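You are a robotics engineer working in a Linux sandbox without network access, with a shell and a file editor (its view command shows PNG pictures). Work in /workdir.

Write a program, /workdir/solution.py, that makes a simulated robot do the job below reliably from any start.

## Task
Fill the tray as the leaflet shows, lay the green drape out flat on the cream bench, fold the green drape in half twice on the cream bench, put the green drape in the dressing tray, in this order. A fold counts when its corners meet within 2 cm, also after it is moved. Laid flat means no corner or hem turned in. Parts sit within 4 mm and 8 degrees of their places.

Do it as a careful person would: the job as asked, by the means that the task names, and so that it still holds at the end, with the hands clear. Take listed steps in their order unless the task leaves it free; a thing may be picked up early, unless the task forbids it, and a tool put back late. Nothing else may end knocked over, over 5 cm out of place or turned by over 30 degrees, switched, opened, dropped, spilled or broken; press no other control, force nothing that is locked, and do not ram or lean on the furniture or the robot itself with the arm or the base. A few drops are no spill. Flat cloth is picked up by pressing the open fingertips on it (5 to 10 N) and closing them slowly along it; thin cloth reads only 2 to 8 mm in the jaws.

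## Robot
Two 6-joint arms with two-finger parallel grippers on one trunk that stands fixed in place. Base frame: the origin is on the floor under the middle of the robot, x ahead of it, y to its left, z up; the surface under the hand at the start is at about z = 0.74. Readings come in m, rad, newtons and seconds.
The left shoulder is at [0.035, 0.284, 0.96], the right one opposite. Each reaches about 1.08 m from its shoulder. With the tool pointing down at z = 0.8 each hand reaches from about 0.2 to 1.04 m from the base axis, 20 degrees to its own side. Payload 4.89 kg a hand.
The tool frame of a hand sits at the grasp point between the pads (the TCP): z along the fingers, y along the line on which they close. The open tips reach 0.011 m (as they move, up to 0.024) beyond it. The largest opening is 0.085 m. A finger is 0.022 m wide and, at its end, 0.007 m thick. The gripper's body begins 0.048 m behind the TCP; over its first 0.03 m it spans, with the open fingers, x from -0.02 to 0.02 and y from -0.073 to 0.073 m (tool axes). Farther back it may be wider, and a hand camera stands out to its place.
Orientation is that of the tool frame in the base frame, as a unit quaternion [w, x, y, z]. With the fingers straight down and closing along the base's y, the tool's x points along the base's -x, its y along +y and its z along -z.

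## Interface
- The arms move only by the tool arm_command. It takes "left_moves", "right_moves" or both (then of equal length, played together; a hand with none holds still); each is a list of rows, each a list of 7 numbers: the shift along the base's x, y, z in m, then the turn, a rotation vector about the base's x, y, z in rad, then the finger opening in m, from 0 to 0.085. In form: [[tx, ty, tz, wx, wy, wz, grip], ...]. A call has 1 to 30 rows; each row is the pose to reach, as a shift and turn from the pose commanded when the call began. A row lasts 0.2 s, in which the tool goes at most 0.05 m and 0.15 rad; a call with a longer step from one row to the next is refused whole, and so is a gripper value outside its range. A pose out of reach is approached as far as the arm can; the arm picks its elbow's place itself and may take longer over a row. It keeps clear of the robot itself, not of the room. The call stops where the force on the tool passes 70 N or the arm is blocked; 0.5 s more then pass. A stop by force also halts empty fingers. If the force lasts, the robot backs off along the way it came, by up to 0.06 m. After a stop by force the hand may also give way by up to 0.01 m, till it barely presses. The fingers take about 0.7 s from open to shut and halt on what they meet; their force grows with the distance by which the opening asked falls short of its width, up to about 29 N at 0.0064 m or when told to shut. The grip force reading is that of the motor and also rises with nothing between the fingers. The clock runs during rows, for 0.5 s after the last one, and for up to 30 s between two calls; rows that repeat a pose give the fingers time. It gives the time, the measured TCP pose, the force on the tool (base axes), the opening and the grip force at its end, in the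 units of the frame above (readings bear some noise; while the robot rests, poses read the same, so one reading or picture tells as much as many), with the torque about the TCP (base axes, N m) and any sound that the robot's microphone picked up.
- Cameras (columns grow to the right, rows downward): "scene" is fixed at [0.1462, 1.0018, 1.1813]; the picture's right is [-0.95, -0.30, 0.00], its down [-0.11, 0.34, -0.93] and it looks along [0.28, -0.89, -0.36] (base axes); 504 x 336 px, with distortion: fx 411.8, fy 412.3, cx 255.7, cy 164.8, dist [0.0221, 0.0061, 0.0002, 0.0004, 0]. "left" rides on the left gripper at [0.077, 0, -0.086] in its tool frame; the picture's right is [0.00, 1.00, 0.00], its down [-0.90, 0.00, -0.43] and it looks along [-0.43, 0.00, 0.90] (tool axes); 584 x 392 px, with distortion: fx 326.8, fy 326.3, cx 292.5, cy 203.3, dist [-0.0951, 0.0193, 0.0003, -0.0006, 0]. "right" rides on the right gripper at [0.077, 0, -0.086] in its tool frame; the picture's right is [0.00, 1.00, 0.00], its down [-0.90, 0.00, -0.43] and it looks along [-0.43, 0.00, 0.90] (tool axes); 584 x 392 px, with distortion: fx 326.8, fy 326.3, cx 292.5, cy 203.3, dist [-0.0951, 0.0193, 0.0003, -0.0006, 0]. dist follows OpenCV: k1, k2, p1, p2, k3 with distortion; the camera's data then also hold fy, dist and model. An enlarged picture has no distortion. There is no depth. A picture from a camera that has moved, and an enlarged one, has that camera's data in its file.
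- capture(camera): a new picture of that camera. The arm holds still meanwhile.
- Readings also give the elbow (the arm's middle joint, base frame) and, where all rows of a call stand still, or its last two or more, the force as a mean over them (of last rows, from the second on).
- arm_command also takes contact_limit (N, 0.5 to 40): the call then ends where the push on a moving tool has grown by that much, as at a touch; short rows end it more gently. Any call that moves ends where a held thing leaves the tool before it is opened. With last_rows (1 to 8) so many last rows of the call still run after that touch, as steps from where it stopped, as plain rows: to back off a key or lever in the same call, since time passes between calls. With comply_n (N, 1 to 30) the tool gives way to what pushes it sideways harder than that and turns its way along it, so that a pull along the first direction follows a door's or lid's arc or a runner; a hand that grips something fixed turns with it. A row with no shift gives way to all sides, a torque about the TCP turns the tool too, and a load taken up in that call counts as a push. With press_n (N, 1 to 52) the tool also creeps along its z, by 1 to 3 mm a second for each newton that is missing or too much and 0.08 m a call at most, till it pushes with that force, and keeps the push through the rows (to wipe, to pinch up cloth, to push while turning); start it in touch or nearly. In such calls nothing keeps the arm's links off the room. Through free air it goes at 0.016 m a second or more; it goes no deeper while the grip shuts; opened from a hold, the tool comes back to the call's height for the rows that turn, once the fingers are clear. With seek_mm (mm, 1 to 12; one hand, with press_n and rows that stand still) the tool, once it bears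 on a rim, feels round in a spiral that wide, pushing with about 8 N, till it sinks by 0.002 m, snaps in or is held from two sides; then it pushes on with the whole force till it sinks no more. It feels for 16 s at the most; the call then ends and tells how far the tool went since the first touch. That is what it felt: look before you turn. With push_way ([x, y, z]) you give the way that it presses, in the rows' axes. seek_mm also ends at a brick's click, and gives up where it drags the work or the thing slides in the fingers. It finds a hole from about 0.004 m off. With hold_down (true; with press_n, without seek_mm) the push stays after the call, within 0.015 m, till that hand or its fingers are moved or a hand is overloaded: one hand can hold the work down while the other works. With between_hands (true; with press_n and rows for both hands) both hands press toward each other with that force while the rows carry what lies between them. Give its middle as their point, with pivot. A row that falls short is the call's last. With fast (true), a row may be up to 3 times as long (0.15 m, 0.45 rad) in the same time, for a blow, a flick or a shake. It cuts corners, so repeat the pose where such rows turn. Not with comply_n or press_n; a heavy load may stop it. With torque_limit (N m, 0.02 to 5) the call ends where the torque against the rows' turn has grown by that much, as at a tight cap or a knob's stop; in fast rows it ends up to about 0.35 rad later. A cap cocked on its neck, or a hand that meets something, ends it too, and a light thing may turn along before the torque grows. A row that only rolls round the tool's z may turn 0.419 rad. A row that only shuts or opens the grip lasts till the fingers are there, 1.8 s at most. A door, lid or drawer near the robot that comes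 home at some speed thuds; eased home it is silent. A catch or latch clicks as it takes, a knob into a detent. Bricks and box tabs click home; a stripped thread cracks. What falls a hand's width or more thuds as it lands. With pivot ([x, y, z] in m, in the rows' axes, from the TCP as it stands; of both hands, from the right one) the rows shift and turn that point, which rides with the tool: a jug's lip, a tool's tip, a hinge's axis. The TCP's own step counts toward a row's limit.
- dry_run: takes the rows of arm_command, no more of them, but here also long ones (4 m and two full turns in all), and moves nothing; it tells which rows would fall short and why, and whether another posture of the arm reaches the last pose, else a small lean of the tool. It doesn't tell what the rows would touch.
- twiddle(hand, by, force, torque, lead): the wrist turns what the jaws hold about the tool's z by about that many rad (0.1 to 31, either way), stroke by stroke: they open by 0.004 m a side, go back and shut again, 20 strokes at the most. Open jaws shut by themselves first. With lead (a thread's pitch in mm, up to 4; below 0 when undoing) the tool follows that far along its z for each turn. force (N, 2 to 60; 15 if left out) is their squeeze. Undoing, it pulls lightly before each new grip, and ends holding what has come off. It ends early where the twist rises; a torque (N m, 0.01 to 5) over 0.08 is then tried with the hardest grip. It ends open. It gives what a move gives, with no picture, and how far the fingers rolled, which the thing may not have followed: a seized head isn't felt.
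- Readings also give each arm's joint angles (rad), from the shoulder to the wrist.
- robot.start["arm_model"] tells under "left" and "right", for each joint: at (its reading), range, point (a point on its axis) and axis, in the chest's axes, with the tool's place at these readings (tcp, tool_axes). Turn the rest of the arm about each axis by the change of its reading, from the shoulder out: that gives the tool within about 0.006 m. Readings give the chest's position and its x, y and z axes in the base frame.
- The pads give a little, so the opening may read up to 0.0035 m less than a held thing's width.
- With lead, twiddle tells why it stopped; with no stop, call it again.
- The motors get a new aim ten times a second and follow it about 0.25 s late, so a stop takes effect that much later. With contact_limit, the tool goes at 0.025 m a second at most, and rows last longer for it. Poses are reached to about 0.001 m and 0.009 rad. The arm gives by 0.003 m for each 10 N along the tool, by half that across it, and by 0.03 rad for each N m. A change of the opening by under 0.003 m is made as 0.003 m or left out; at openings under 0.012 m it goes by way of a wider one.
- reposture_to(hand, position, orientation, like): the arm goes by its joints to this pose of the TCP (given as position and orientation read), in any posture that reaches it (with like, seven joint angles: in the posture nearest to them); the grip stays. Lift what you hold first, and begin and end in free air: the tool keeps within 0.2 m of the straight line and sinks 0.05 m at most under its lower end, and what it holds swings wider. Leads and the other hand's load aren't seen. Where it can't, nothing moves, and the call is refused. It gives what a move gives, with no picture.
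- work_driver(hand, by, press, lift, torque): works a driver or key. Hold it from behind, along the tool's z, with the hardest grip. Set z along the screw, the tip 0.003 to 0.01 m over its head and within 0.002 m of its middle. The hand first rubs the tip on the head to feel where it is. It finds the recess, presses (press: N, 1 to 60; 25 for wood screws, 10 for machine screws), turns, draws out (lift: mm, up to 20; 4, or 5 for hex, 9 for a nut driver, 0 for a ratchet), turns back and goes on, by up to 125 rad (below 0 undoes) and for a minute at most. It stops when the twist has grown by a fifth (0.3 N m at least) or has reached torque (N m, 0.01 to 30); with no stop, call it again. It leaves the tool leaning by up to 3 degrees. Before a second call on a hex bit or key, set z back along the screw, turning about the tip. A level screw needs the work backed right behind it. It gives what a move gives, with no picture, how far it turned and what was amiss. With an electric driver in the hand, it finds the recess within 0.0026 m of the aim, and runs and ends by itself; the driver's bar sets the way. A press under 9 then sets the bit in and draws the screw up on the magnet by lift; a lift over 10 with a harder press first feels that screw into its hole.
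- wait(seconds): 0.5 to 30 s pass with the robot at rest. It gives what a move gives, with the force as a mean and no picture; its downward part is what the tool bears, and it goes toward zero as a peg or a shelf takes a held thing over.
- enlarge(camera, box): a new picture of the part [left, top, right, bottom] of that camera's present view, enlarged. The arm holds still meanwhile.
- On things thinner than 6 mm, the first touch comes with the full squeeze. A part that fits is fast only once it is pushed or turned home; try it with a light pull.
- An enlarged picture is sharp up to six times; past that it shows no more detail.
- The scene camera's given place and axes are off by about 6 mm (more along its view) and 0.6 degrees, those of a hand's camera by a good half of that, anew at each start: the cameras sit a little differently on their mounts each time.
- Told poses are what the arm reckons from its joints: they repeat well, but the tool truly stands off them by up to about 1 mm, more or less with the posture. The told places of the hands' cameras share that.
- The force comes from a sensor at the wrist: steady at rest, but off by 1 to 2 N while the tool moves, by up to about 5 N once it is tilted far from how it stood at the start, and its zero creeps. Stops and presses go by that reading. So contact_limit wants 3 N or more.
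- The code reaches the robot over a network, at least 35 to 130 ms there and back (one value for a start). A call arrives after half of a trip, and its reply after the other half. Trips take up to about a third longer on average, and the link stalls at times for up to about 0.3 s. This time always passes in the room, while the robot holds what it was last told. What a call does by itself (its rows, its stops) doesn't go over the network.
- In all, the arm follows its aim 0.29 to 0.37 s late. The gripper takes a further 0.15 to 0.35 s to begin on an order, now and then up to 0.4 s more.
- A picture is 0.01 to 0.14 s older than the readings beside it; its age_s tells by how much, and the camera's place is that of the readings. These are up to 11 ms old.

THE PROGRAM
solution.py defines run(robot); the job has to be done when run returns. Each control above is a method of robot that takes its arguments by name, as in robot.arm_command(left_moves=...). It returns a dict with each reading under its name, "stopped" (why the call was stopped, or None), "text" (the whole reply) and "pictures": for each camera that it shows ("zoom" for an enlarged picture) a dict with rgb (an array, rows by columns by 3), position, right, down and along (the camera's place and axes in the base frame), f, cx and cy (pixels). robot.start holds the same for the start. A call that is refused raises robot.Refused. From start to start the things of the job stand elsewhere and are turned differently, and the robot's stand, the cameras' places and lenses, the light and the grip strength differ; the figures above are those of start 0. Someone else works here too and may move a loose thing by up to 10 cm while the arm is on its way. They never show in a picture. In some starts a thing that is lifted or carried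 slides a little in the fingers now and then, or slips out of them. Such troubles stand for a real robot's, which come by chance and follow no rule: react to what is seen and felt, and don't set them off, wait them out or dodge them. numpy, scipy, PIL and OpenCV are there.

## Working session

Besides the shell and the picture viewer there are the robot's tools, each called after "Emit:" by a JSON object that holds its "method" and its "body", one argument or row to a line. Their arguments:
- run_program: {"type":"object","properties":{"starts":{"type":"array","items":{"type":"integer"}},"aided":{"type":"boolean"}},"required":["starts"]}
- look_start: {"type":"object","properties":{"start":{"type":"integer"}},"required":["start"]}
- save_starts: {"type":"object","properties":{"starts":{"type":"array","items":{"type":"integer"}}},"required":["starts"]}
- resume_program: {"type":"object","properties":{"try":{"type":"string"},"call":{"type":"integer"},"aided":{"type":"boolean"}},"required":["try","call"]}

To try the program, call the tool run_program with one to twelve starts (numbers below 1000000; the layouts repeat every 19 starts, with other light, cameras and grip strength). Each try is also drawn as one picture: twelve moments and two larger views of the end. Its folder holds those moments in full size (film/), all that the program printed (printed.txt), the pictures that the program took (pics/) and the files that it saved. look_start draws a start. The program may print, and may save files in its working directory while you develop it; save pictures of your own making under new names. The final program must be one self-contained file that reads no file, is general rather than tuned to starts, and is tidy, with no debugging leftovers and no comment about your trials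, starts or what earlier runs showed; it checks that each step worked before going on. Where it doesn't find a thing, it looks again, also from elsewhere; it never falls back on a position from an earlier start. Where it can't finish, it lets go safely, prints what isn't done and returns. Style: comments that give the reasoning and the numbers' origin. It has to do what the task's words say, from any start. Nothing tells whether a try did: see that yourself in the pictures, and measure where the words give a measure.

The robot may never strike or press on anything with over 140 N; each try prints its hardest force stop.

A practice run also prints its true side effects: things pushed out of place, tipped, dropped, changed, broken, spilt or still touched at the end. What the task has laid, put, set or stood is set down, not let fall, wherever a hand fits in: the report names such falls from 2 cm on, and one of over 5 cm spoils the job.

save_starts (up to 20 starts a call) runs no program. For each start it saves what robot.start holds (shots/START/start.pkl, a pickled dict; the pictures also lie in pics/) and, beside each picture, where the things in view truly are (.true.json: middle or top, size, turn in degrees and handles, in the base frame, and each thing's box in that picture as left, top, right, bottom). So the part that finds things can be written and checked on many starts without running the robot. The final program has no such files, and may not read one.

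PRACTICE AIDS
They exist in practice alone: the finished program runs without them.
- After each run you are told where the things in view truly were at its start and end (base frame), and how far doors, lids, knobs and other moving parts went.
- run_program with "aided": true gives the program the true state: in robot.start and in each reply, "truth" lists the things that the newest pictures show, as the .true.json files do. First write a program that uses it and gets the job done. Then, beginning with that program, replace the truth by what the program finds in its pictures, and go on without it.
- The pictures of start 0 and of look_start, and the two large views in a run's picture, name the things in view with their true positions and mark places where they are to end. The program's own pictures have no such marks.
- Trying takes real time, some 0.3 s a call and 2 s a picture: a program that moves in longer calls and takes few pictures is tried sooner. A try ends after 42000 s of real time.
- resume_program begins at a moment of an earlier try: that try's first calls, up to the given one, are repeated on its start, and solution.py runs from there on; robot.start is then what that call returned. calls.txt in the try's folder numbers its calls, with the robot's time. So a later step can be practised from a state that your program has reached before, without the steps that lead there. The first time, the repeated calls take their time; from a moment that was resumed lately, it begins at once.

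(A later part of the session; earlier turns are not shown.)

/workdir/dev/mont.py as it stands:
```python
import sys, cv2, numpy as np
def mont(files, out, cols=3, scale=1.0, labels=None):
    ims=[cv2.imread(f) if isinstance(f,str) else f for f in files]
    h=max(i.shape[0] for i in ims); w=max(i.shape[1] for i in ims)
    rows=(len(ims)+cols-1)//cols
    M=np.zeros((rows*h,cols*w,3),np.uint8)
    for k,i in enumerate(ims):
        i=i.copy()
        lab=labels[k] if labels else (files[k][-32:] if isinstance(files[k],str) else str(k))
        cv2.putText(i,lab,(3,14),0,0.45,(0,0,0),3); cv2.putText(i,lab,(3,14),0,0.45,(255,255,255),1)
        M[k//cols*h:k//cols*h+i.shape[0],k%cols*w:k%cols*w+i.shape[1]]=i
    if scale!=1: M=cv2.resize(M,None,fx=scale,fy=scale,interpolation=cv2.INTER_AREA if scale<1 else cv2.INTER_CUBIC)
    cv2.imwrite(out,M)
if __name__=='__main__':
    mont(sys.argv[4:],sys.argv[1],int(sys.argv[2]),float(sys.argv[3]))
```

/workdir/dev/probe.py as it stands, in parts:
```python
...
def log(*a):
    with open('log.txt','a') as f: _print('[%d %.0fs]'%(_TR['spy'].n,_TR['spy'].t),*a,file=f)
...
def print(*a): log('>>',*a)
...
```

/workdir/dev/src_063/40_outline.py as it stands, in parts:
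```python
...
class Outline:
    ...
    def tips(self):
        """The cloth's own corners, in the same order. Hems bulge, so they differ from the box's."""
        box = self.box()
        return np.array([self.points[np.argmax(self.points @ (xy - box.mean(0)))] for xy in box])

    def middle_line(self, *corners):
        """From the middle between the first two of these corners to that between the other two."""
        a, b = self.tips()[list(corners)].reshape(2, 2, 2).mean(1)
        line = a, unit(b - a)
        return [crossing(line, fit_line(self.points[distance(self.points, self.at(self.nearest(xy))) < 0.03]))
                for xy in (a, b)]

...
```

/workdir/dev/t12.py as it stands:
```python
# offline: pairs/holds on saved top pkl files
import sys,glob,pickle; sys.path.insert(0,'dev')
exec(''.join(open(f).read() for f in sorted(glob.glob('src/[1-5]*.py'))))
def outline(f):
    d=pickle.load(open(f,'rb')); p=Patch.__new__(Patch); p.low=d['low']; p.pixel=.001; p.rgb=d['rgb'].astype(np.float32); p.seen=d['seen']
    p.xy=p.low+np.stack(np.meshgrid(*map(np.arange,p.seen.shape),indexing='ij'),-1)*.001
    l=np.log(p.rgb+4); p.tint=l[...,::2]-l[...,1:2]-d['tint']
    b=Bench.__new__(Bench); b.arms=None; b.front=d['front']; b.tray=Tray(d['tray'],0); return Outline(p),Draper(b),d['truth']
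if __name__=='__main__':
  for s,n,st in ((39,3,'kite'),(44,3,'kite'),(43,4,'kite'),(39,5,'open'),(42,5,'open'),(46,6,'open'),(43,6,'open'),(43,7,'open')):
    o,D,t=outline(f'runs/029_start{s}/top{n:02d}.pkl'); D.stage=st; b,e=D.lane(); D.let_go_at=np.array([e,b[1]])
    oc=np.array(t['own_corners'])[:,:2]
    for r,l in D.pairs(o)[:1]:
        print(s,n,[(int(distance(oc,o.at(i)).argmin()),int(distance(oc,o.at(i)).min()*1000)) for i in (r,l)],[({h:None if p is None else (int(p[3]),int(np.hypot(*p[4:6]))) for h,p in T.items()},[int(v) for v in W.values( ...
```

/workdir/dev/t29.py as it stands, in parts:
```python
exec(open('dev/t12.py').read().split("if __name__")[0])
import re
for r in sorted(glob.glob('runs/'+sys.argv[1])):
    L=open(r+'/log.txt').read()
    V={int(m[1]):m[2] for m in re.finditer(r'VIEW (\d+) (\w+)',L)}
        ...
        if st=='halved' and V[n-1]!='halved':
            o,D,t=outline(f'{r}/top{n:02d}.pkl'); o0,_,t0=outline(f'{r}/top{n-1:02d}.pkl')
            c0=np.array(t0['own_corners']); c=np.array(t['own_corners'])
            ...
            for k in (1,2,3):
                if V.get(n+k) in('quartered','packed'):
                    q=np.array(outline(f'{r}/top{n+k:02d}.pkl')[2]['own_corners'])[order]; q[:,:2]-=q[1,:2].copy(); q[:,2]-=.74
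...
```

View /workdir/out/a.png

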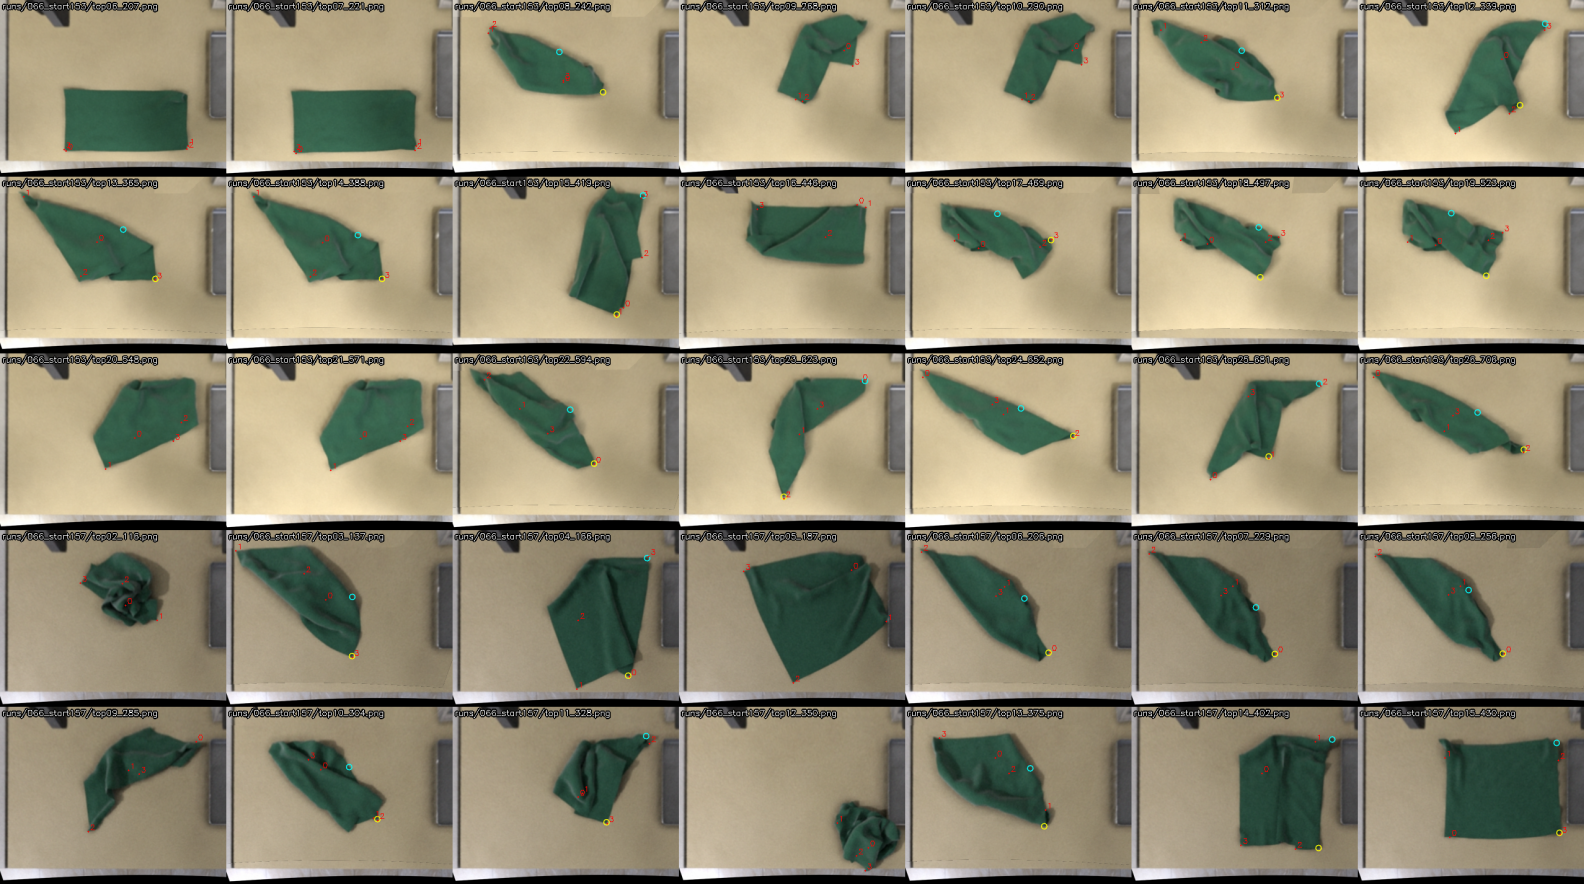

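```bash
cd /workdir; cat > dev/t30.py <<'E'
exec(open('dev/t12.py').read().split("if __name__")[0])
import re
f=lambda v:str(np.round(np.array(v)*1000).astype(int).tolist()).replace(' ','')
for r in sorted(glob.glob('runs/'+sys.argv[1])):
    L=open(r+'/log.txt').read(); parts=re.split(r'\] VIEW ',L)[1:]
    V={int(p.split()[0]):(p.split()[1],p) for p in parts}
    for n,(st,p) in V.items():
        if st=='halved' and V[n-1][0]!='halved' and V.get(n+1,'x')[0]=='quartered':
            o,D,t=outline(f'{r}/top{n:02d}.pkl'); c0=np.array(outline(f'{r}/top{n-1:02d}.pkl')[2]['own_corners']); c=np.array(t['own_corners'])
            idx=np.argsort(c0[:,1]); R=sorted(idx[:2],key=lambda i:c0[i,0]); Lf=sorted(idx[2:],key=lambda i:c0[i,0]); order=[R[1],R[0],Lf[0],Lf[1]]
            near,far=o.middle_line(0,3,1,2); c=c[order]
            m=re.search(r'TRACK fold_along hung (\[\[.*?\]\]) (\[.*?\]) (\[\[.*\]\])',p); h=np.array(eval(m[1]))[order]; tips=np.array(eval(m[3]))
            q=np.array(outline(f'{r}/top{n+1:02d}.pkl')[2]['own_corners'])[order]
            print(r[-3:],'aim-T',f(near[1]-(c[1,1]+c[2,1])/2),'aim-B',f(near[1]-(c[0,1]+c[3,1])/2),'inset T',f(near[0]+.024-(c[1,0]+c[2,0])/2),'len T',f(c[2,1]-c[1,1]),m[2],'hung',f(h-tips[1]),'quar x',f(q[:,0]-q[1,0]),'flat z',f(c0[order,2]-.74),order)
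E
python3 dev/t30.py '066*'; grep -a "VIEW 1[3-7]\|TRACK" runs/066_start159/log.txt | cut -c1-220
```

```text
148 aim-T 4 aim-B -1 inset T 15 len T 394 [4.3, 4.7] hung [[24,-18,-181],[28,-27,-178],[-6,-40,-162],[12,-28,-180]] quar x [-4,0,3,-4] flat z [2,1,14,1] [np.int64(1), np.int64(2), np.int64(3), np.int64(0)]
150 aim-T 2 aim-B 0 inset T 20 len T 395 [4.3, 4.3] hung [[25,-28,-177],[33,-28,-175],[21,-30,-165],[20,-28,-176]] quar x [-4,0,0,-3] flat z [1,2,2,1] [np.int64(1), np.int64(0), np.int64(3), np.int64(2)]
151 aim-T -1 aim-B 4 inset T 19 len T 396 [3.5, 4.0] hung [[-9,-21,-182],[8,-23,-162],[-19,-23,-175],[-22,-15,-178]] quar x [-16,0,-15,-15] flat z [1,1,1,1] [np.int64(0), np.int64(1), np.int64(2), np.int64(3)]
152 aim-T 2 aim-B -1 inset T 16 len T 392 [3.6, 4.5] hung [[2,-14,-183],[-1,-23,-176],[-17,-28,-161],[-7,-24,-179]] quar x [-6,0,3,-5] flat z [1,1,3,5] [np.int64(3), np.int64(2), np.int64(1), np.int64(0)]
154 aim-T 2 aim-B 0 inset T 22 len T 395 [3.6, 4.1] hung [[31,-17,-177],[31,-29,-175],[9,-26,-166],[16,-29,-179]] quar x [-3,0,-1,-5] flat z [1,1,1,5] [np.int64(3), np.int64(0), np.int64(1), np.int64(2)]
154 aim-T 5 aim-B 1 inset T 21 len T 391 [3.2, 4.1] hung [[10,-28,-183],[14,-29,-177],[-1,-33,-169],[4,-35,-182]] quar x [-10,0,-3,-9] flat z [1,1,6,1] [np.int64(1), np.int64(0), np.int64(3), np.int64(2)]
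155 aim-T 3 aim-B -4 inset T 18 len T 393 [4.1, 3.5] hung [[32,-22,-168],[42,-29,-161],[13,-24,-161],[10,-20,-175]] quar x [-6,0,-11,-19] flat z [1,1,2,1] [np.int64(1), np.int64(2), np.int64(3), np.int64(0)]
156 aim-T 1 aim-B -2 inset T 17 len T 395 [3.6, 4.3] hung [[24,-26,-176],[27,-26,-175],[4,-16,-171],[15,-22,-180]] quar x [-8,0,-4,-9] flat z [6,1,1,4] [np.int64(3), np.int64(0), np.int64(1), np.int64(2)]
158 aim-T 3 aim-B 0 inset T 21 len T 393 [4.0, 4.0] hung [[-16,-21,-175],[-1,-35,-168],[-32,3,-167],[-16,-6,-176]] quar x [-11,0,-11,-13] flat z [1,1,3,11] [np.int64(1), np.int64(2), np.int64(3), np.int64(0)]
159 aim-T 3 aim-B -1 inset T 15 len T 388 [4.0, 4.8] hung [[14,-21,-179],[10,-26,-178],[-13,-8,-171],[-6,-24,-181]] quar x [-98,0,-85,-97] flat z [1,1,14,1] [np.int64(1), np.int64(2), np.int64(3), np.int64(0)]
[368 693s] VIEW 13 open area 0.97 sides [384, 374, 391, 390] flaw 13 shear 1.5 ('open', 0.98, 'dist', [378, 382, 386, 393, 541, 546])
[389 742s] VIEW 14 open area 0.97 sides [383, 374, 390, 390] flaw 11 shear 10.7 ('open', 0.98, 'dist', [376, 385, 388, 393, 534, 556])
[410 790s] VIEW 15 open area 0.97 sides [384, 369, 391, 389] flaw 9 shear -1.6 ('open', 0.98, 'dist', [380, 383, 390, 390, 541, 550])
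[420 813s] TRACK fold_across hung [[0.514, 0.46, 0.795], [0.537, 0.075, 0.788], [0.536, 0.077, 0.786], [0.506, 0.458, 0.817]] [2.9, 2.9] [[0.5243, 0.4375, 0.9704], [0.524, 0.0897, 0.9692]]
[427 828s] VIEW 16 halved area 0.49 sides [197, 387, 187, 388] flaw 9 shear 3.1 ('open', 0.49, 'dist', [2, 20, 388, 388, 396, 396])
[445 896s] TRACK fold_along hung [[0.519, 0.066, 0.794], [0.539, 0.069, 0.796], [0.535, 0.064, 0.797], [0.512, 0.082, 0.804]] [4.0, 4.8] [[0.525, 0.2314, 0.975], [0.525, 0.0897, 0.975]]
[452 910s] VIEW 17 quartered area 0.24 sides [190, 190, 194, 194] flaw 8 shear 2.5 ('open', 0.25, 'dist', [3, 20, 23, 87, 97, 98])
[475 943s] TRACK pack hung [[0.663, -0.21, 0.783], [0.682, -0.215, 0.785], [0.679, -0.213, 0.791], [0.651, -0.211, 0.803]] [11.2, 5.3] [[0.6662, -0.0572, 0.9665], [0.667, -0.1937, 0.9658]]
```

```bash
cd /workdir; python3 dev/close.py topF,diagF,low runs/066_start159/close17.pkl runs/066_start154/close11.pkl runs/066_start154/close12.pkl runs/066_start151/close09.pkl; grep -a -A12 "VIEW 11 " runs/066_start154/log.txt | cut -c1-300;  grep -a "pinch quart" runs/066*/log.txt | cut -c1-130
```

```text
[313 640s] VIEW 11 quartered area 0.25 sides [194, 188, 196, 197] flaw 6 shear 3.0 ('open', 0.26, 'dist', [5, 5, 6, 6, 7, 10])
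[336 671s] pinch quartered {'left': (8.3, -92, [3.0, -0.0]), 'right': (12.8, 87, [2.0, -0.0])}
[336 671s]    press [[('l', 13.3, 22.6, 51.7), ('r', 16.5, 21.8, 51.7)], [('l', 14.0, 22.8, 51.2), ('r', 13.0, 22.0, 51.2)], [('l', 14.4, 30.1, 8.3), ('r', 14.1, 28.4, 12.8)]]
[338 676s] TRACK pack hung [[0.632, -0.254, 0.787], [0.608, -0.256, 0.805], [0.619, -0.1, 0.751], [0.631, -0.098, 0.761]] [4.8, 9.2] [[0.6166, -0.0977, 0.9672], [0.6174, -0.2319, 0.9665]]
[345 693s] VIEW 12 packed area 0.27 sides [224, 200, 212, 211] flaw 31 shear 7.1 ('open', 0.26, 'dist', [9, 11, 114, 119, 124, 130])
[357 705s]   not possible {'left': None}
[357 705s]   not possible {'left': None}
[357 705s]   not possible {'left': None}
[366 721s] pinch heap {'left': (2.0, -144, [16.0, 12.0])}
[366 721s]    press [[('l', 7.6, 31.8, 41.7)], [('l', 6.4, 31.7, 41.7)], [('l', 5.6, 34.0, 2.0)]]
[369 729s] clearance 187.1 284.0
[376 747s] VIEW 13 kite area 0.21 sides [174, 201, 173, 218] flaw 41 shear -39.5 ('open', 0.21, 'dist', [30, 47, 54, 60, 65, 79])
[393 774s] pinch kite {'left': (2.0, 23, [-12.0, -3.0]), 'right': (4.4, 23, [15.0, 6.0])}
runs/066_start148/log.txt:[423 704s] pinch quartered {'left': (8.6, -92, [4.0, -0.0]), 'right': (4.0, 87, [2.0, -0.0])}
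runs/066_start150/log.txt:[319 562s] pinch quartered {'left': (4.7, -91, [4.0, -0.0]), 'right': (3.5, 87, [3.0, 0.0])}
runs/066_start150/log.txt:[349 609s] pinch quartered {'left': (4.7, -97, [3.0, -0.0]), 'right': (6.6, 82, [2.0, -0.0])}
runs/066_start151/log.txt:[300 547s] pinch quartered {'left': (8.5, -94, [3.0, -0.0]), 'right': (4.0, 85, [2.0, -0.0])}
runs/066_start152/log.txt:[292 517s] pinch quartered {'left': (8.1, -91, [3.0, -0.0]), 'right': (7.3, 88, [2.0, -0.0])}
runs/066_start154/log.txt:[336 671s] pinch quartered {'left': (8.3, -92, [3.0, -0.0]), 'right': (12.8, 87, [2.0, -0.0])}
runs/066_start154/log.txt:[588 1225s] pinch quartered {'left': (7.1, -93, [4.0, 0.0]), 'right': (7.7, 86, [2.0, -0.0])}
runs/066_start156/log.txt:[364 700s] pinch quartered {'left': (7.9, -91, [4.0, -0.0]), 'right': (6.9, 88, [2.0, -0.0])}
runs/066_start158/log.txt:[342 627s] pinch quartered {'left': (11.2, -89, [3.0, 0.0]), 'right': (6.4, 90, [2.0, 0.0])}
runs/066_start159/log.txt:[473 938s] pinch quartered {'left': (12.0, -92, [4.0, -0.0]), 'right': (7.2, 87, [2.0, -0.0])}
```

View /workdir/out/a.png

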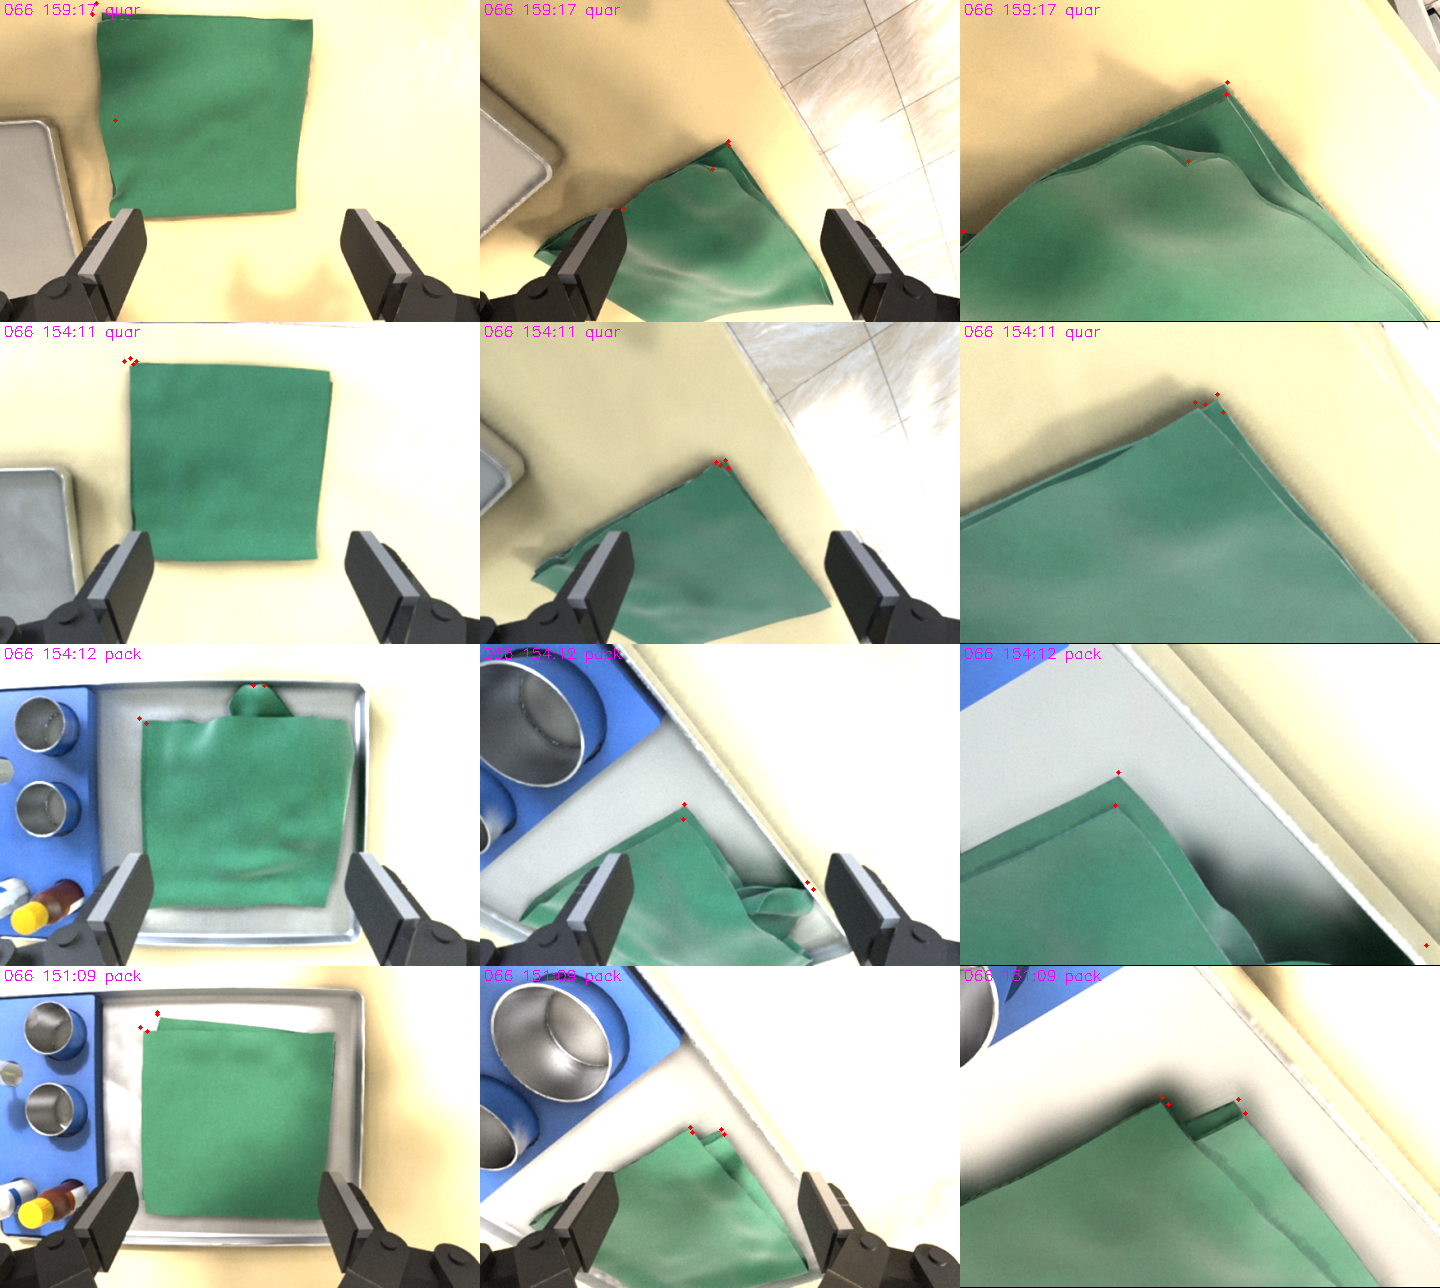

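```bash
cd /workdir
python3 dev/mont.py out/a.png 1 1 runs/059_start89/steps.png runs/061_start89/steps.png runs/062_start89/steps.png; grep -a -A8 "VIEW 5 " runs/066_start157/log.txt | cut -c1-260
```

```text
[187 334s] VIEW 5 open area 0.82 sides [294, 379, 406, 372] flaw 36 shear -16.0 ('open', 0.82, 'dist', [199, 349, 359, 394, 410, 487])
[194 349s] pinch heap {'left': (2.4, -19, [0.0, -0.0])}
[194 349s]    press [[('l', 6.4, 23.8, 41.5)], [('l', 6.0, 25.6, 2.4)]]
[197 358s] clearance 56.9 37.0
[206 379s] VIEW 6 kite area 0.37 sides [146, 315, 260, 514] flaw 55 shear 4.0 ('open', 0.39, 'dist', [41, 253, 258, 279, 291, 527])
[220 406s] pinch kite {'left': (3.6, 28, [-10.0, -7.0]), 'right': (2.9, 28, [11.0, 6.0])}
[220 406s]    press [[('l', 6.8, 26.3, 42.4), ('r', 0.9, 25.5, 42.0)], [('l', 5.0, 25.8, 42.4), ('r', 5.6, 25.0, 42.0)], [('l', 5.8, 25.8, 42.4), ('r', 5.5, 25.0, 42.0)], [('l', 5.9, 25.8, 42.4), ('r', 5.5, 25.0, 42.0)], [('l', 5.9, 28.9, 3.6), ('r', 5.3, 26.5
[223 413s] >> Trying again: the fingers did not take the cloth as they should
[229 422s] VIEW 7 kite area 0.36 sides [147, 339, 225, 502] flaw 57 shear 2.8 ('open', 0.38, 'dist', [47, 259, 259, 267, 289, 521])
```

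View /workdir/out/a.png

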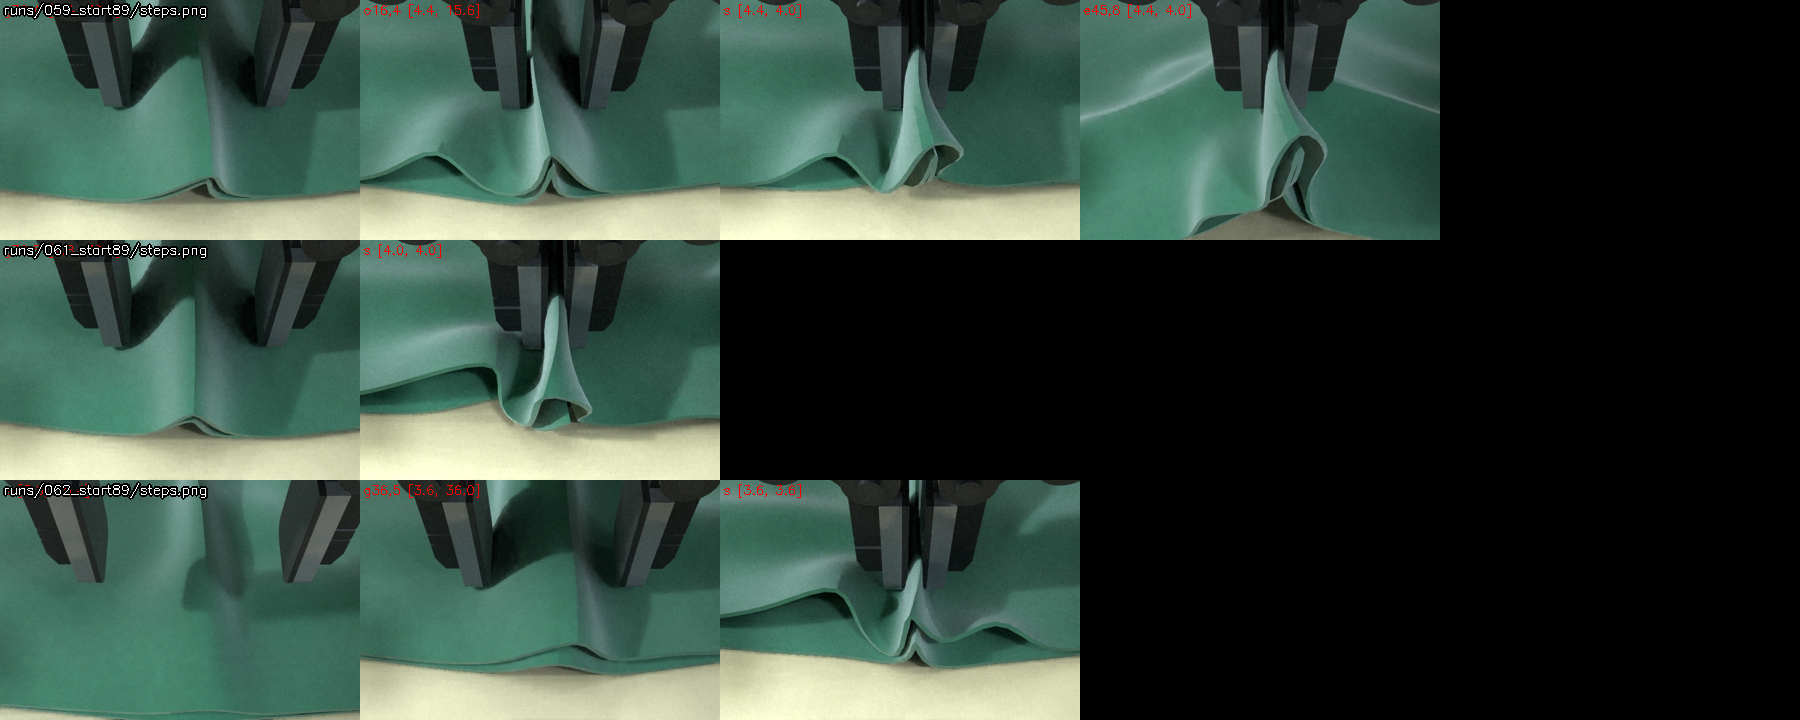

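```bash
cd /workdir; ls; ls src dev; wc -l src/*.py; cat dev/build.sh
```

```text
dev
out
pics
runs
shots
solution.py
src
start0
dev:
base.py
batchA.py
batchB.py
build.sh
c2.py
cam.py
close.py
crop.py
e1.py
e10.py
e11.py
e12.py
e13.py
e14.py
e15.py
e16.py
e17.py
e18.py
e2.py
e3.py
e4.py
e5.py
e6.py
e7.py
e8.py
e9.py
last.py
leaf.py
lib.py
mont.py
probe.py
rounds.py
show.py
show2.py
skip.py
sol_030.py
sol_031.py
sol_032.py
src_032
src_063
t1.py
t10.py
t11.py
t12.py
t13.py
t14.py
t15.py
t16.py
t17.py
t18.py
t19.py
t2.py
t20.py
t21.py
t22.py
t23.py
t24.py
t25.py
t26.py
t27.py
t28.py
t29.py
t3.py
t30.py
t4.py
t5.py
t6.py
t7.py
t8.py
t9.py
tk.py
tops.py
tops.sh
track.py
x_50.py
x_50_mid.py
x_50_s.py
x_drop.py
x_dry.py
x_fold2.py
x_pack.py
x_scoop.py
x_slip.py
x_steps.py
x_tent.py
x_top.py
xb.sh
xs.sh

src:
10_core.py
20_parts.py
30_fill.py
40_outline.py
50_drape.py
90_run.py
  408 src/10_core.py
  159 src/20_parts.py
  277 src/30_fill.py
  155 src/40_outline.py
  496 src/50_drape.py
   33 src/90_run.py
 1528 total
#!/bin/bash
# build.sh [extra dev files]: solution.py = src/*.py + extras
cd /workdir; cat src/*.py "$@" > solution.py; python3 -c "import ast;ast.parse(open('solution.py').read())"
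```

```bash
cd /workdir; cat src/10_core.py
```

```text
"""Fill the dressing tray, spread the green drape, fold it twice and put it in the tray.

Everything is found with the two hand cameras; the scene camera stands too far off.
Lengths are in metres, angles in degrees, places in the robot's base frame.
"""
import re
from collections import namedtuple

import cv2
import numpy as np
from scipy.ndimage import gaussian_filter, gaussian_filter1d, maximum_filter, maximum_filter1d
from scipy.optimize import least_squares
from scipy.signal import fftconvolve
from scipy.spatial.transform import Rotation

HANDS = ('left', 'right')
BENCH = 0.74                # height of the bench top
OPEN = 0.085                # widest opening of the fingers
TIP = 0.023                 # the nearly shut fingertips reach this far beyond the TCP
HALF_FINGER = 0.011
CAMERA = np.array([0.077, 0, -0.086])       # a hand camera's place in the tool frame


class Snag(Exception):
    """A step did not go as planned: look again and try anew."""


# ---------------------------------------------------------------- geometry

def unit(v):
    return np.asarray(v, float) / np.linalg.norm(v)


def heading(v):
    return np.degrees(np.arctan2(v[1], v[0]))


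def toward(angle):
    return np.array([np.cos(np.radians(angle)), np.sin(np.radians(angle))])


def turned(v, angle):
    c, s = toward(angle)
    return np.asarray(v, float) @ np.array([[c, s], [-s, c]])


def distance(a, b):
    return np.linalg.norm(np.subtract(a, b), axis=-1)


def wrapped(angle):
    return (angle + 180) % 360 - 180


def off_segment(points, a, b):
    """How far points lie from the stretch between a and b."""
    along = np.clip((points - a) @ (b - a) / max((b - a) @ (b - a), 1e-9), 0, 1)
    return distance(points, a + np.multiply.outer(along, b - a))


# A pose is [x, y, z, yaw, tilt x, tilt y, opening]. At yaw 0 the fingers close along y and
# the camera is on the robot's side; the tilt is the way in which the fingertips lean.
# Blending these numbers never turns the wrist the long way round, past its stop.
YAW, TILT, GRIP = 3, slice(4, 6), 6
FINGERS_DOWN = Rotation.from_quat([0, 1, 0, 0])


def pose(xy, z, yaw=0, tilt=(0, 0), grip=0):
    return np.array([xy[0], xy[1], z, yaw, tilt[0], tilt[1], grip], float)


def changed(p, xy=None, z=None, rise=0, grip=None):
    return pose(p[:2] if xy is None else xy, (p[2] if z is None else z) + rise, p[YAW], p[TILT],
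                p[GRIP] if grip is None else grip)


def attitude(p):
    lean = Rotation.from_rotvec(np.radians([p[5], -p[4], 0]))
    return lean * Rotation.from_euler('z', p[YAW], degrees=True) * FINGERS_DOWN


# From the arm model: each arm's first axis, 0.242 from the TCP back to the wrist, and the
# wrist's two offsets. Upper arm and forearm span 0.817; 0.80 keeps the elbow a little bent.
ARM_BASE = {'left': np.array([0.06, 0.42, 0.96]), 'right': np.array([0.06, -0.42, 0.96])}


def reachable(hand, p, spare=0):
    fingers = attitude(p).apply([0, 0, 1])
    wrist = p[:3] - 0.242 * fingers - ARM_BASE[hand]
    aside = np.degrees(np.arcsin(min(1, 0.134 / np.hypot(*wrist[:2]))))
    normal = np.append(toward(heading(wrist) + 90 + (aside if hand == 'left' else -aside)), 0)
    span = wrist + 0.1 * unit(np.cross(normal, fingers))
    return np.linalg.norm(span - normal * (span @ normal)) < 0.80 - spare


def leaned(hand, p):
    """The pose, with the fingers leaning outward as far as the reach demands."""
    outward = unit(p[:2] - ARM_BASE[hand][:2])
    for lean in range(0, 71, 2):
        q = pose(p, p[2], p[YAW], p[TILT] + lean * outward, p[GRIP])
        if reachable(hand, q):
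            return q
    raise Snag(f'{np.round(p[:3], 2)} is out of reach of the {hand} hand')


def fingertips(p):
    """Where the fingertips meet a level top: from 10 degrees of pitch on, with one edge only."""
    axes = attitude(p)
    edge = np.clip(-axes.apply([1, 0, 0])[2] / np.sin(np.radians(10)), -1, 1)
    return p[:3] + axes.apply([edge * HALF_FINGER, 0, TIP])


def by_tips(p):
    """The pose that has its fingertips where p has its TCP."""
    q = p.copy()
    q[:3] += p[:3] - fingertips(p)
    return q


def tilted_about(p, tilt, point):
    """The pose with that much more tilt, turned about a point given in the tool frame."""
    q = p.copy()
    q[TILT] += tilt
    q[:3] += attitude(p).apply(point) - attitude(q).apply(point)
    return q


def at_tips(p):
    """The pose with the middle of its fingertips, at the height of their lowest edge, for the TCP."""
    return changed(p, p[:3] + attitude(p).apply([0, 0, TIP]), fingertips(p)[2])


def tips_at(hand, p):
    """The reverse, leaning as far as the reach demands, and with the wrist clear of the trunk."""
    p = p.copy()
    p[4] = min(p[4], np.degrees((p[0] - 0.335) / 0.265))
    p[TILT] = leaned(hand, 2 * p - at_tips(p))[TILT]
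    return 2 * p - at_tips(p)


# ---------------------------------------------------------------- the arms

class Arms:
    """Moves the hands through absolute poses and keeps the latest readings."""

    def __init__(self, robot):
        self.robot = robot
        self.state = robot.start
        self.aim = {hand: self.measured(hand) for hand in HANDS}

    def width(self, hand):
        return self.state[hand + '_grip_width']

    def load(self, hand):
        return np.array([self.state[hand + '_ft_force'], self.state[hand + '_ft_torque']])

    def measured(self, hand):
        w, *vector = self.state[hand + '_orientation']
        axes = Rotation.from_quat([*vector, w])
        fingers = axes.apply([0, 0, 1])
        tilt = np.degrees(np.arccos(np.clip(-fingers[2], -1, 1))) * toward(heading(fingers))
        upright = (attitude(pose((0, 0), 0, 0, tilt)) * FINGERS_DOWN.inv()).inv() * axes
        place = self.state[hand + '_position']
        return pose(place, place[2], heading(upright.apply([-1, 0, 0])), tilt,
                    min(OPEN, self.width(hand)))

    def _rows(self, paths, step, turn=0.14):
        """Cut the legs of the paths, which run in step, into rows that the robot accepts."""
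        legs = np.array([[self.aim[h]] + [leaned(h, p) for p in paths[h]] for h in paths])
        rows = []
        for a, b in zip(legs.swapaxes(0, 1), legs.swapaxes(0, 1)[1:]):
            swing = np.radians(np.linalg.norm((b - a)[:, YAW:GRIP], axis=1).max())
            count = max(distance(a[:, :3], b[:, :3]).max() / step, swing / turn, 1)
            rows += list(np.linspace(a, b, int(np.ceil(count - 1e-6)) + 1)[1:])
        return np.array(rows)

    def _relative(self, hands, rows):
        moves = {}
        for i, hand in enumerate(hands):
            now = self.aim[hand]
            moves[hand + '_moves'] = [
                [*(p[:3] - now[:3]).tolist(),
                 *(attitude(p) * attitude(now).inv()).as_rotvec().tolist(),
                 float(np.clip(p[GRIP], 0, OPEN))] for p in rows[:, i]]
        return moves

    def can(self, paths):
        """Whether the arms can follow these paths without meeting a stop or each other."""
        try:
            rows = self._rows(paths, step=0.3, turn=0.8)
            return 'short' not in self.robot.dry_run(**self._relative(paths, rows))['text']
        except (Snag, self.robot.Refused):
            return False

    def move(self, paths, step=0.045, hold=None, **options):
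        """Follow the paths, `step` a row. True if a touch (contact_limit) ended the move.

        `hold` is the least opening that still means that the load is in the fingers."""
        rows = self._rows(paths, step)
        while len(rows):
            part, rows = rows[:30], rows[30:]
            try:
                self.state = self.robot.arm_command(**self._relative(paths, part), **options)
            except self.robot.Refused as refusal:
                self._step_back(paths)
                raise Snag(f'a move was refused: {refusal}')
            stop = self.state['stopped']
            short = re.search(r'out of reach.*?row (\d+)', self.state['text'])
            for i, hand in enumerate(paths):
                self.aim[hand] = part[int(short[1]) - 1 if short else -1, i].copy()
                if not short:
                    self._settle(hand, bool(stop) or 'press_n' in options)
            if short:
                self._step_back(paths)
                raise Snag('an arm cannot get there')
            if hold is not None and min(map(self.width, paths)) < hold:
                raise Snag('the load slipped out of the fingers')
            if stop and 'left the tool' in stop:
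                # Cloth that settles in the jaws is taken for a lost load: carry on from there.
                done = int(re.search(r'row (\d+)', stop)[1])
                rest = np.concatenate([part[min(done, len(part) - 1):], rows])
                rows = self._rows({h: rest[:, i] for i, h in enumerate(paths)}, 0.045)
            elif stop and 'contact_limit' in options and re.search('as was asked|its limit', stop):
                return True
            elif stop and 'seek_mm' not in options:
                raise Snag('the arm was stopped: ' + stop)
        return False

    def _settle(self, hand, interrupted):
        """After a stop or a press the robot aims at where it is, not at the last row."""
        aim, real = self.aim[hand], self.measured(hand)
        if interrupted or distance(aim[:3], real[:3]) > 0.0015:
            aim[:3] = real[:3]
        if (attitude(aim) * attitude(real).inv()).magnitude() > 0.012:
            aim[:GRIP] = real[:GRIP]

    def _step_back(self, hands):
        """Bring an aim that is out of reach back to where the hand is."""
        back = np.array([[changed(self.measured(h), grip=self.aim[h][GRIP]) for h in hands]])
        self.state = self.robot.arm_command(**self._relative(hands, back), fast=True)
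        self.aim.update(zip(hands, back[0]))

    def go(self, hand, *poses, **options):
        return self.move({hand: poses}, **options)

    def rise(self, hands, height, **options):
        """Straight up to at least that height."""
        low = [h for h in hands if self.aim[h][2] < height - 0.002]
        if low:
            self.move({h: [changed(self.aim[h], z=height)] for h in low}, **options)

    def grip(self, hands, opening, rows=1, **options):
        self.move({h: [changed(self.aim[h], grip=g)
                       for g in np.linspace(self.aim[h][GRIP], opening, rows + 1)[1:]]
                   for h in hands}, **options)


# ---------------------------------------------------------------- the cameras

class Patch:
    """A picture laid onto a level plane; its first axis runs along x, its second along y."""

    def __init__(self, picture, low, high, z, pixel):
        self.low, self.pixel = np.asarray(low, float), pixel
        axes = [np.arange(a, b, pixel) for a, b in zip(low, high)]
        self.xy = np.stack(np.meshgrid(*axes, indexing='ij'), -1)
        where = picture.pixels(self.xy, z).astype(np.float32)
        self.rgb = cv2.remap(picture.rgb, where, None, cv2.INTER_LINEAR)
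        self.seen = cv2.remap(picture.clear, where, None, cv2.INTER_NEAREST) > 0
        # Red and blue against green, as logarithms: shade leaves them nearly as they are, and
        # taking away the bench's own values removes the colour cast. The 4 tames dark noise.
        logs = np.log(self.rgb + 4)
        self.tint = logs[..., ::2] - logs[..., 1:2] - picture.eye.bench_tint

    def complete(self, other):
        """Fill in what was hidden from another picture of the same area."""
        hidden = ~self.seen
        for mine, theirs in ((self.rgb, other.rgb), (self.tint, other.tint), (self.seen, other.seen)):
            mine[hidden] = theirs[hidden]

    def index(self, xy):
        return tuple(np.clip(np.int32(np.round((xy - self.low) / self.pixel)), 0,
                             np.subtract(self.seen.shape, 1)).T)

    def like(self, colour):
        """1 where the colour (tint, and its spread) is seen, falling to 0 elsewhere."""
        tint, spread = colour
        return np.exp(-np.sum(((self.tint - tint) / spread) ** 4, -1)) * self.seen

    def outlines(self, mask):
        """The borders of a mask's blobs, largest first, each running anticlockwise."""
        found, _ = cv2.findContours(mask.astype(np.uint8), cv2.RETR_EXTERNAL, cv2.CHAIN_APPROX_NONE)
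        found = sorted(found, key=cv2.contourArea, reverse=True)
        return [self.low + c[:, 0, ::-1] * self.pixel for c in found]


class Picture:
    def __init__(self, eye, shot, opening):
        self.eye, self.shot = eye, shot
        self.rgb = cv2.GaussianBlur(shot['rgb'].astype(np.float32), (0, 0), 0.6)
        # Blank out the robot's own fingers, a little generously. These are the columns
        # (from the middle) and rows of one finger; its tip moves 2.65 px for each mm of opening.
        self.clear = np.ones(self.rgb.shape[:2], np.uint8)
        inner = 1325 * opening - 8
        finger = np.array([[inner, 246], [inner + 50, 246], [inner + 125, 325], [320, 345],
                           [320, 400], [inner + 15, 400], [inner, 320]])
        for side in (-1, 1):
            cv2.fillPoly(self.clear, [np.int32(finger * [side, 1] + [shot['cx'], 0])], 0)

    def place(self, mount=None):
        """The camera's true place and axes, given its error (turn, shift) on the mount."""
        mount = self.eye.mount if mount is None else mount
        axes = np.array([self.shot[k] for k in ('right', 'down', 'along')], float)
        return (self.shot['position'] + mount[3:] @ axes,
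                Rotation.from_rotvec(mount[:3]).as_matrix() @ axes)

    def pixels(self, xy, z, mount=None):
        origin, axes = self.place(mount)
        local = (xy - origin[:2]) @ axes[:, :2].T + (z - origin[2]) * axes[:, 2]
        x, y = np.clip(np.moveaxis(local[..., :2] / np.maximum(local[..., 2:], 1e-3), -1, 0), -2, 2)
        k1, k2, p1, p2, k3 = self.shot['dist']
        r2 = x * x + y * y
        radial = 1 + r2 * (k1 + r2 * (k2 + r2 * k3))
        u = x * radial + 2 * p1 * x * y + p2 * (r2 + 2 * x * x)
        v = y * radial + 2 * p2 * x * y + p1 * (r2 + 2 * y * y)
        return np.stack([self.shot['f'] * u + self.shot['cx'],
                         self.shot['fy'] * v + self.shot['cy']], -1)

    def around(self, xy, half, z, pixel):
        return Patch(self, np.subtract(xy, half), np.add(xy, half), z, pixel)


class Eye:
    """A hand's camera, with what has been learnt of its mount and its colour cast."""

    def __init__(self, arms, hand):
        self.arms, self.hand = arms, hand
        self.mount = np.zeros(6)
        self.bench_tint = np.zeros(2)

    def look(self):
        shot = self.arms.robot.capture(camera=self.hand)['pictures'][self.hand]
        return Picture(self, shot, self.arms.width(self.hand))

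    def look_from(self, xy, z, yaw=0, pitch=0):
        """Take the camera to that place, with the fingers open, and look."""
        p = pose(xy, z, yaw, pitch * toward(yaw), OPEN)
        p[:3] -= attitude(p).apply(CAMERA)
        self.arms.go(self.hand, p)
        return self.look()

    def look_at(self, xy, aside=(0, 0)):
        """A close picture from above, or from that much aside, with the fingers out of the way."""
        height = 0.28
        return self.look_from(xy + aside, BENCH + height, pitch=-15 - np.degrees(aside[0] / height))

    def learn_cast(self, picture):
        """The bench fills a good third of the space where it can stand, and is the yellowest there."""
        self.bench_tint = np.zeros(2)
        patch = Patch(picture, (0.56, -0.47), (1.0, 0.5), BENCH, 0.005)
        tint = patch.tint[patch.seen]
        yellow = tint[:, 0] - tint[:, 1]
        self.bench_tint = np.median(tint[np.abs(yellow - np.percentile(yellow, 85)) < 0.08], 0)

    def learn_mount(self, sightings, pattern, z):
        """Fit the mount to a rigid pattern that was seen from several sides.

        Each sighting is (picture, indices into the pattern, where they seemed to be).
        Gives the pattern's place and turn."""
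        seen = [(pic, pattern[which], pic.pixels(xy, z)) for pic, which, xy in sightings]
        # The mount is off by about 0.35 degrees and 3.5 mm; a sighting by 0.3 px.
        doubt = np.array([0.006] * 3 + [0.0035] * 3 + [1, 1, 45])
        first = np.r_[np.zeros(6), np.mean(sightings[0][2] - seen[0][1], 0), 0]

        def misfit(v):
            errors = [pic.pixels(v[6:8] + turned(points, v[8]), z, v[:6]) - at
                      for pic, points, at in seen]
            return np.r_[np.concatenate(errors).ravel() / 0.3, (v - first) / doubt]

        fit = least_squares(misfit, first, x_scale=doubt, loss='soft_l1', f_scale=2)
        self.mount = fit.x[:6]
        return fit.x[6:8], fit.x[8]


def band_pass(image, fine, coarse):
    image = image.astype(np.float32)
    return cv2.GaussianBlur(image, (0, 0), fine) - cv2.GaussianBlur(image, (0, 0), coarse)


def match_round(picture, guess, z, radius, depth, leeway, feature, hollow=False):
    """Find an upright cylinder, or a hole, whose top is at height z, to a fraction of a mm.

    Its outline as seen from this camera is matched to the edges of feature(patch).
    Gives its centre and the step that the feature makes across the outline."""
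    pixel, half = 0.0003, radius + 0.014
    origin, _ = picture.place()
    grid = picture.around(guess, half, z, pixel).xy
    discs = []
    for below in np.linspace(0, depth, 6):
        shrink = (origin[2] - z) / (origin[2] - z + below)
        discs.append(distance(grid, origin[:2] + (guess - origin[:2]) * shrink) < radius * shrink)
    # A hole shows its wall, and its floor where top and bottom overlap; a solid shows its side.
    shape = discs[0] * (0.4 + 0.6 * discs[-1]) if hollow else np.any(discs, 0)
    kernel = band_pass(shape, 2, 6)
    patch = picture.around(guess, half + leeway, z, pixel)
    score = cv2.matchTemplate(feature(patch).astype(np.float32), kernel, cv2.TM_CCORR)
    best = np.unravel_index(score.argmax(), score.shape)
    return patch.xy[best] + half, score.max() / np.sum(kernel * shape)
```

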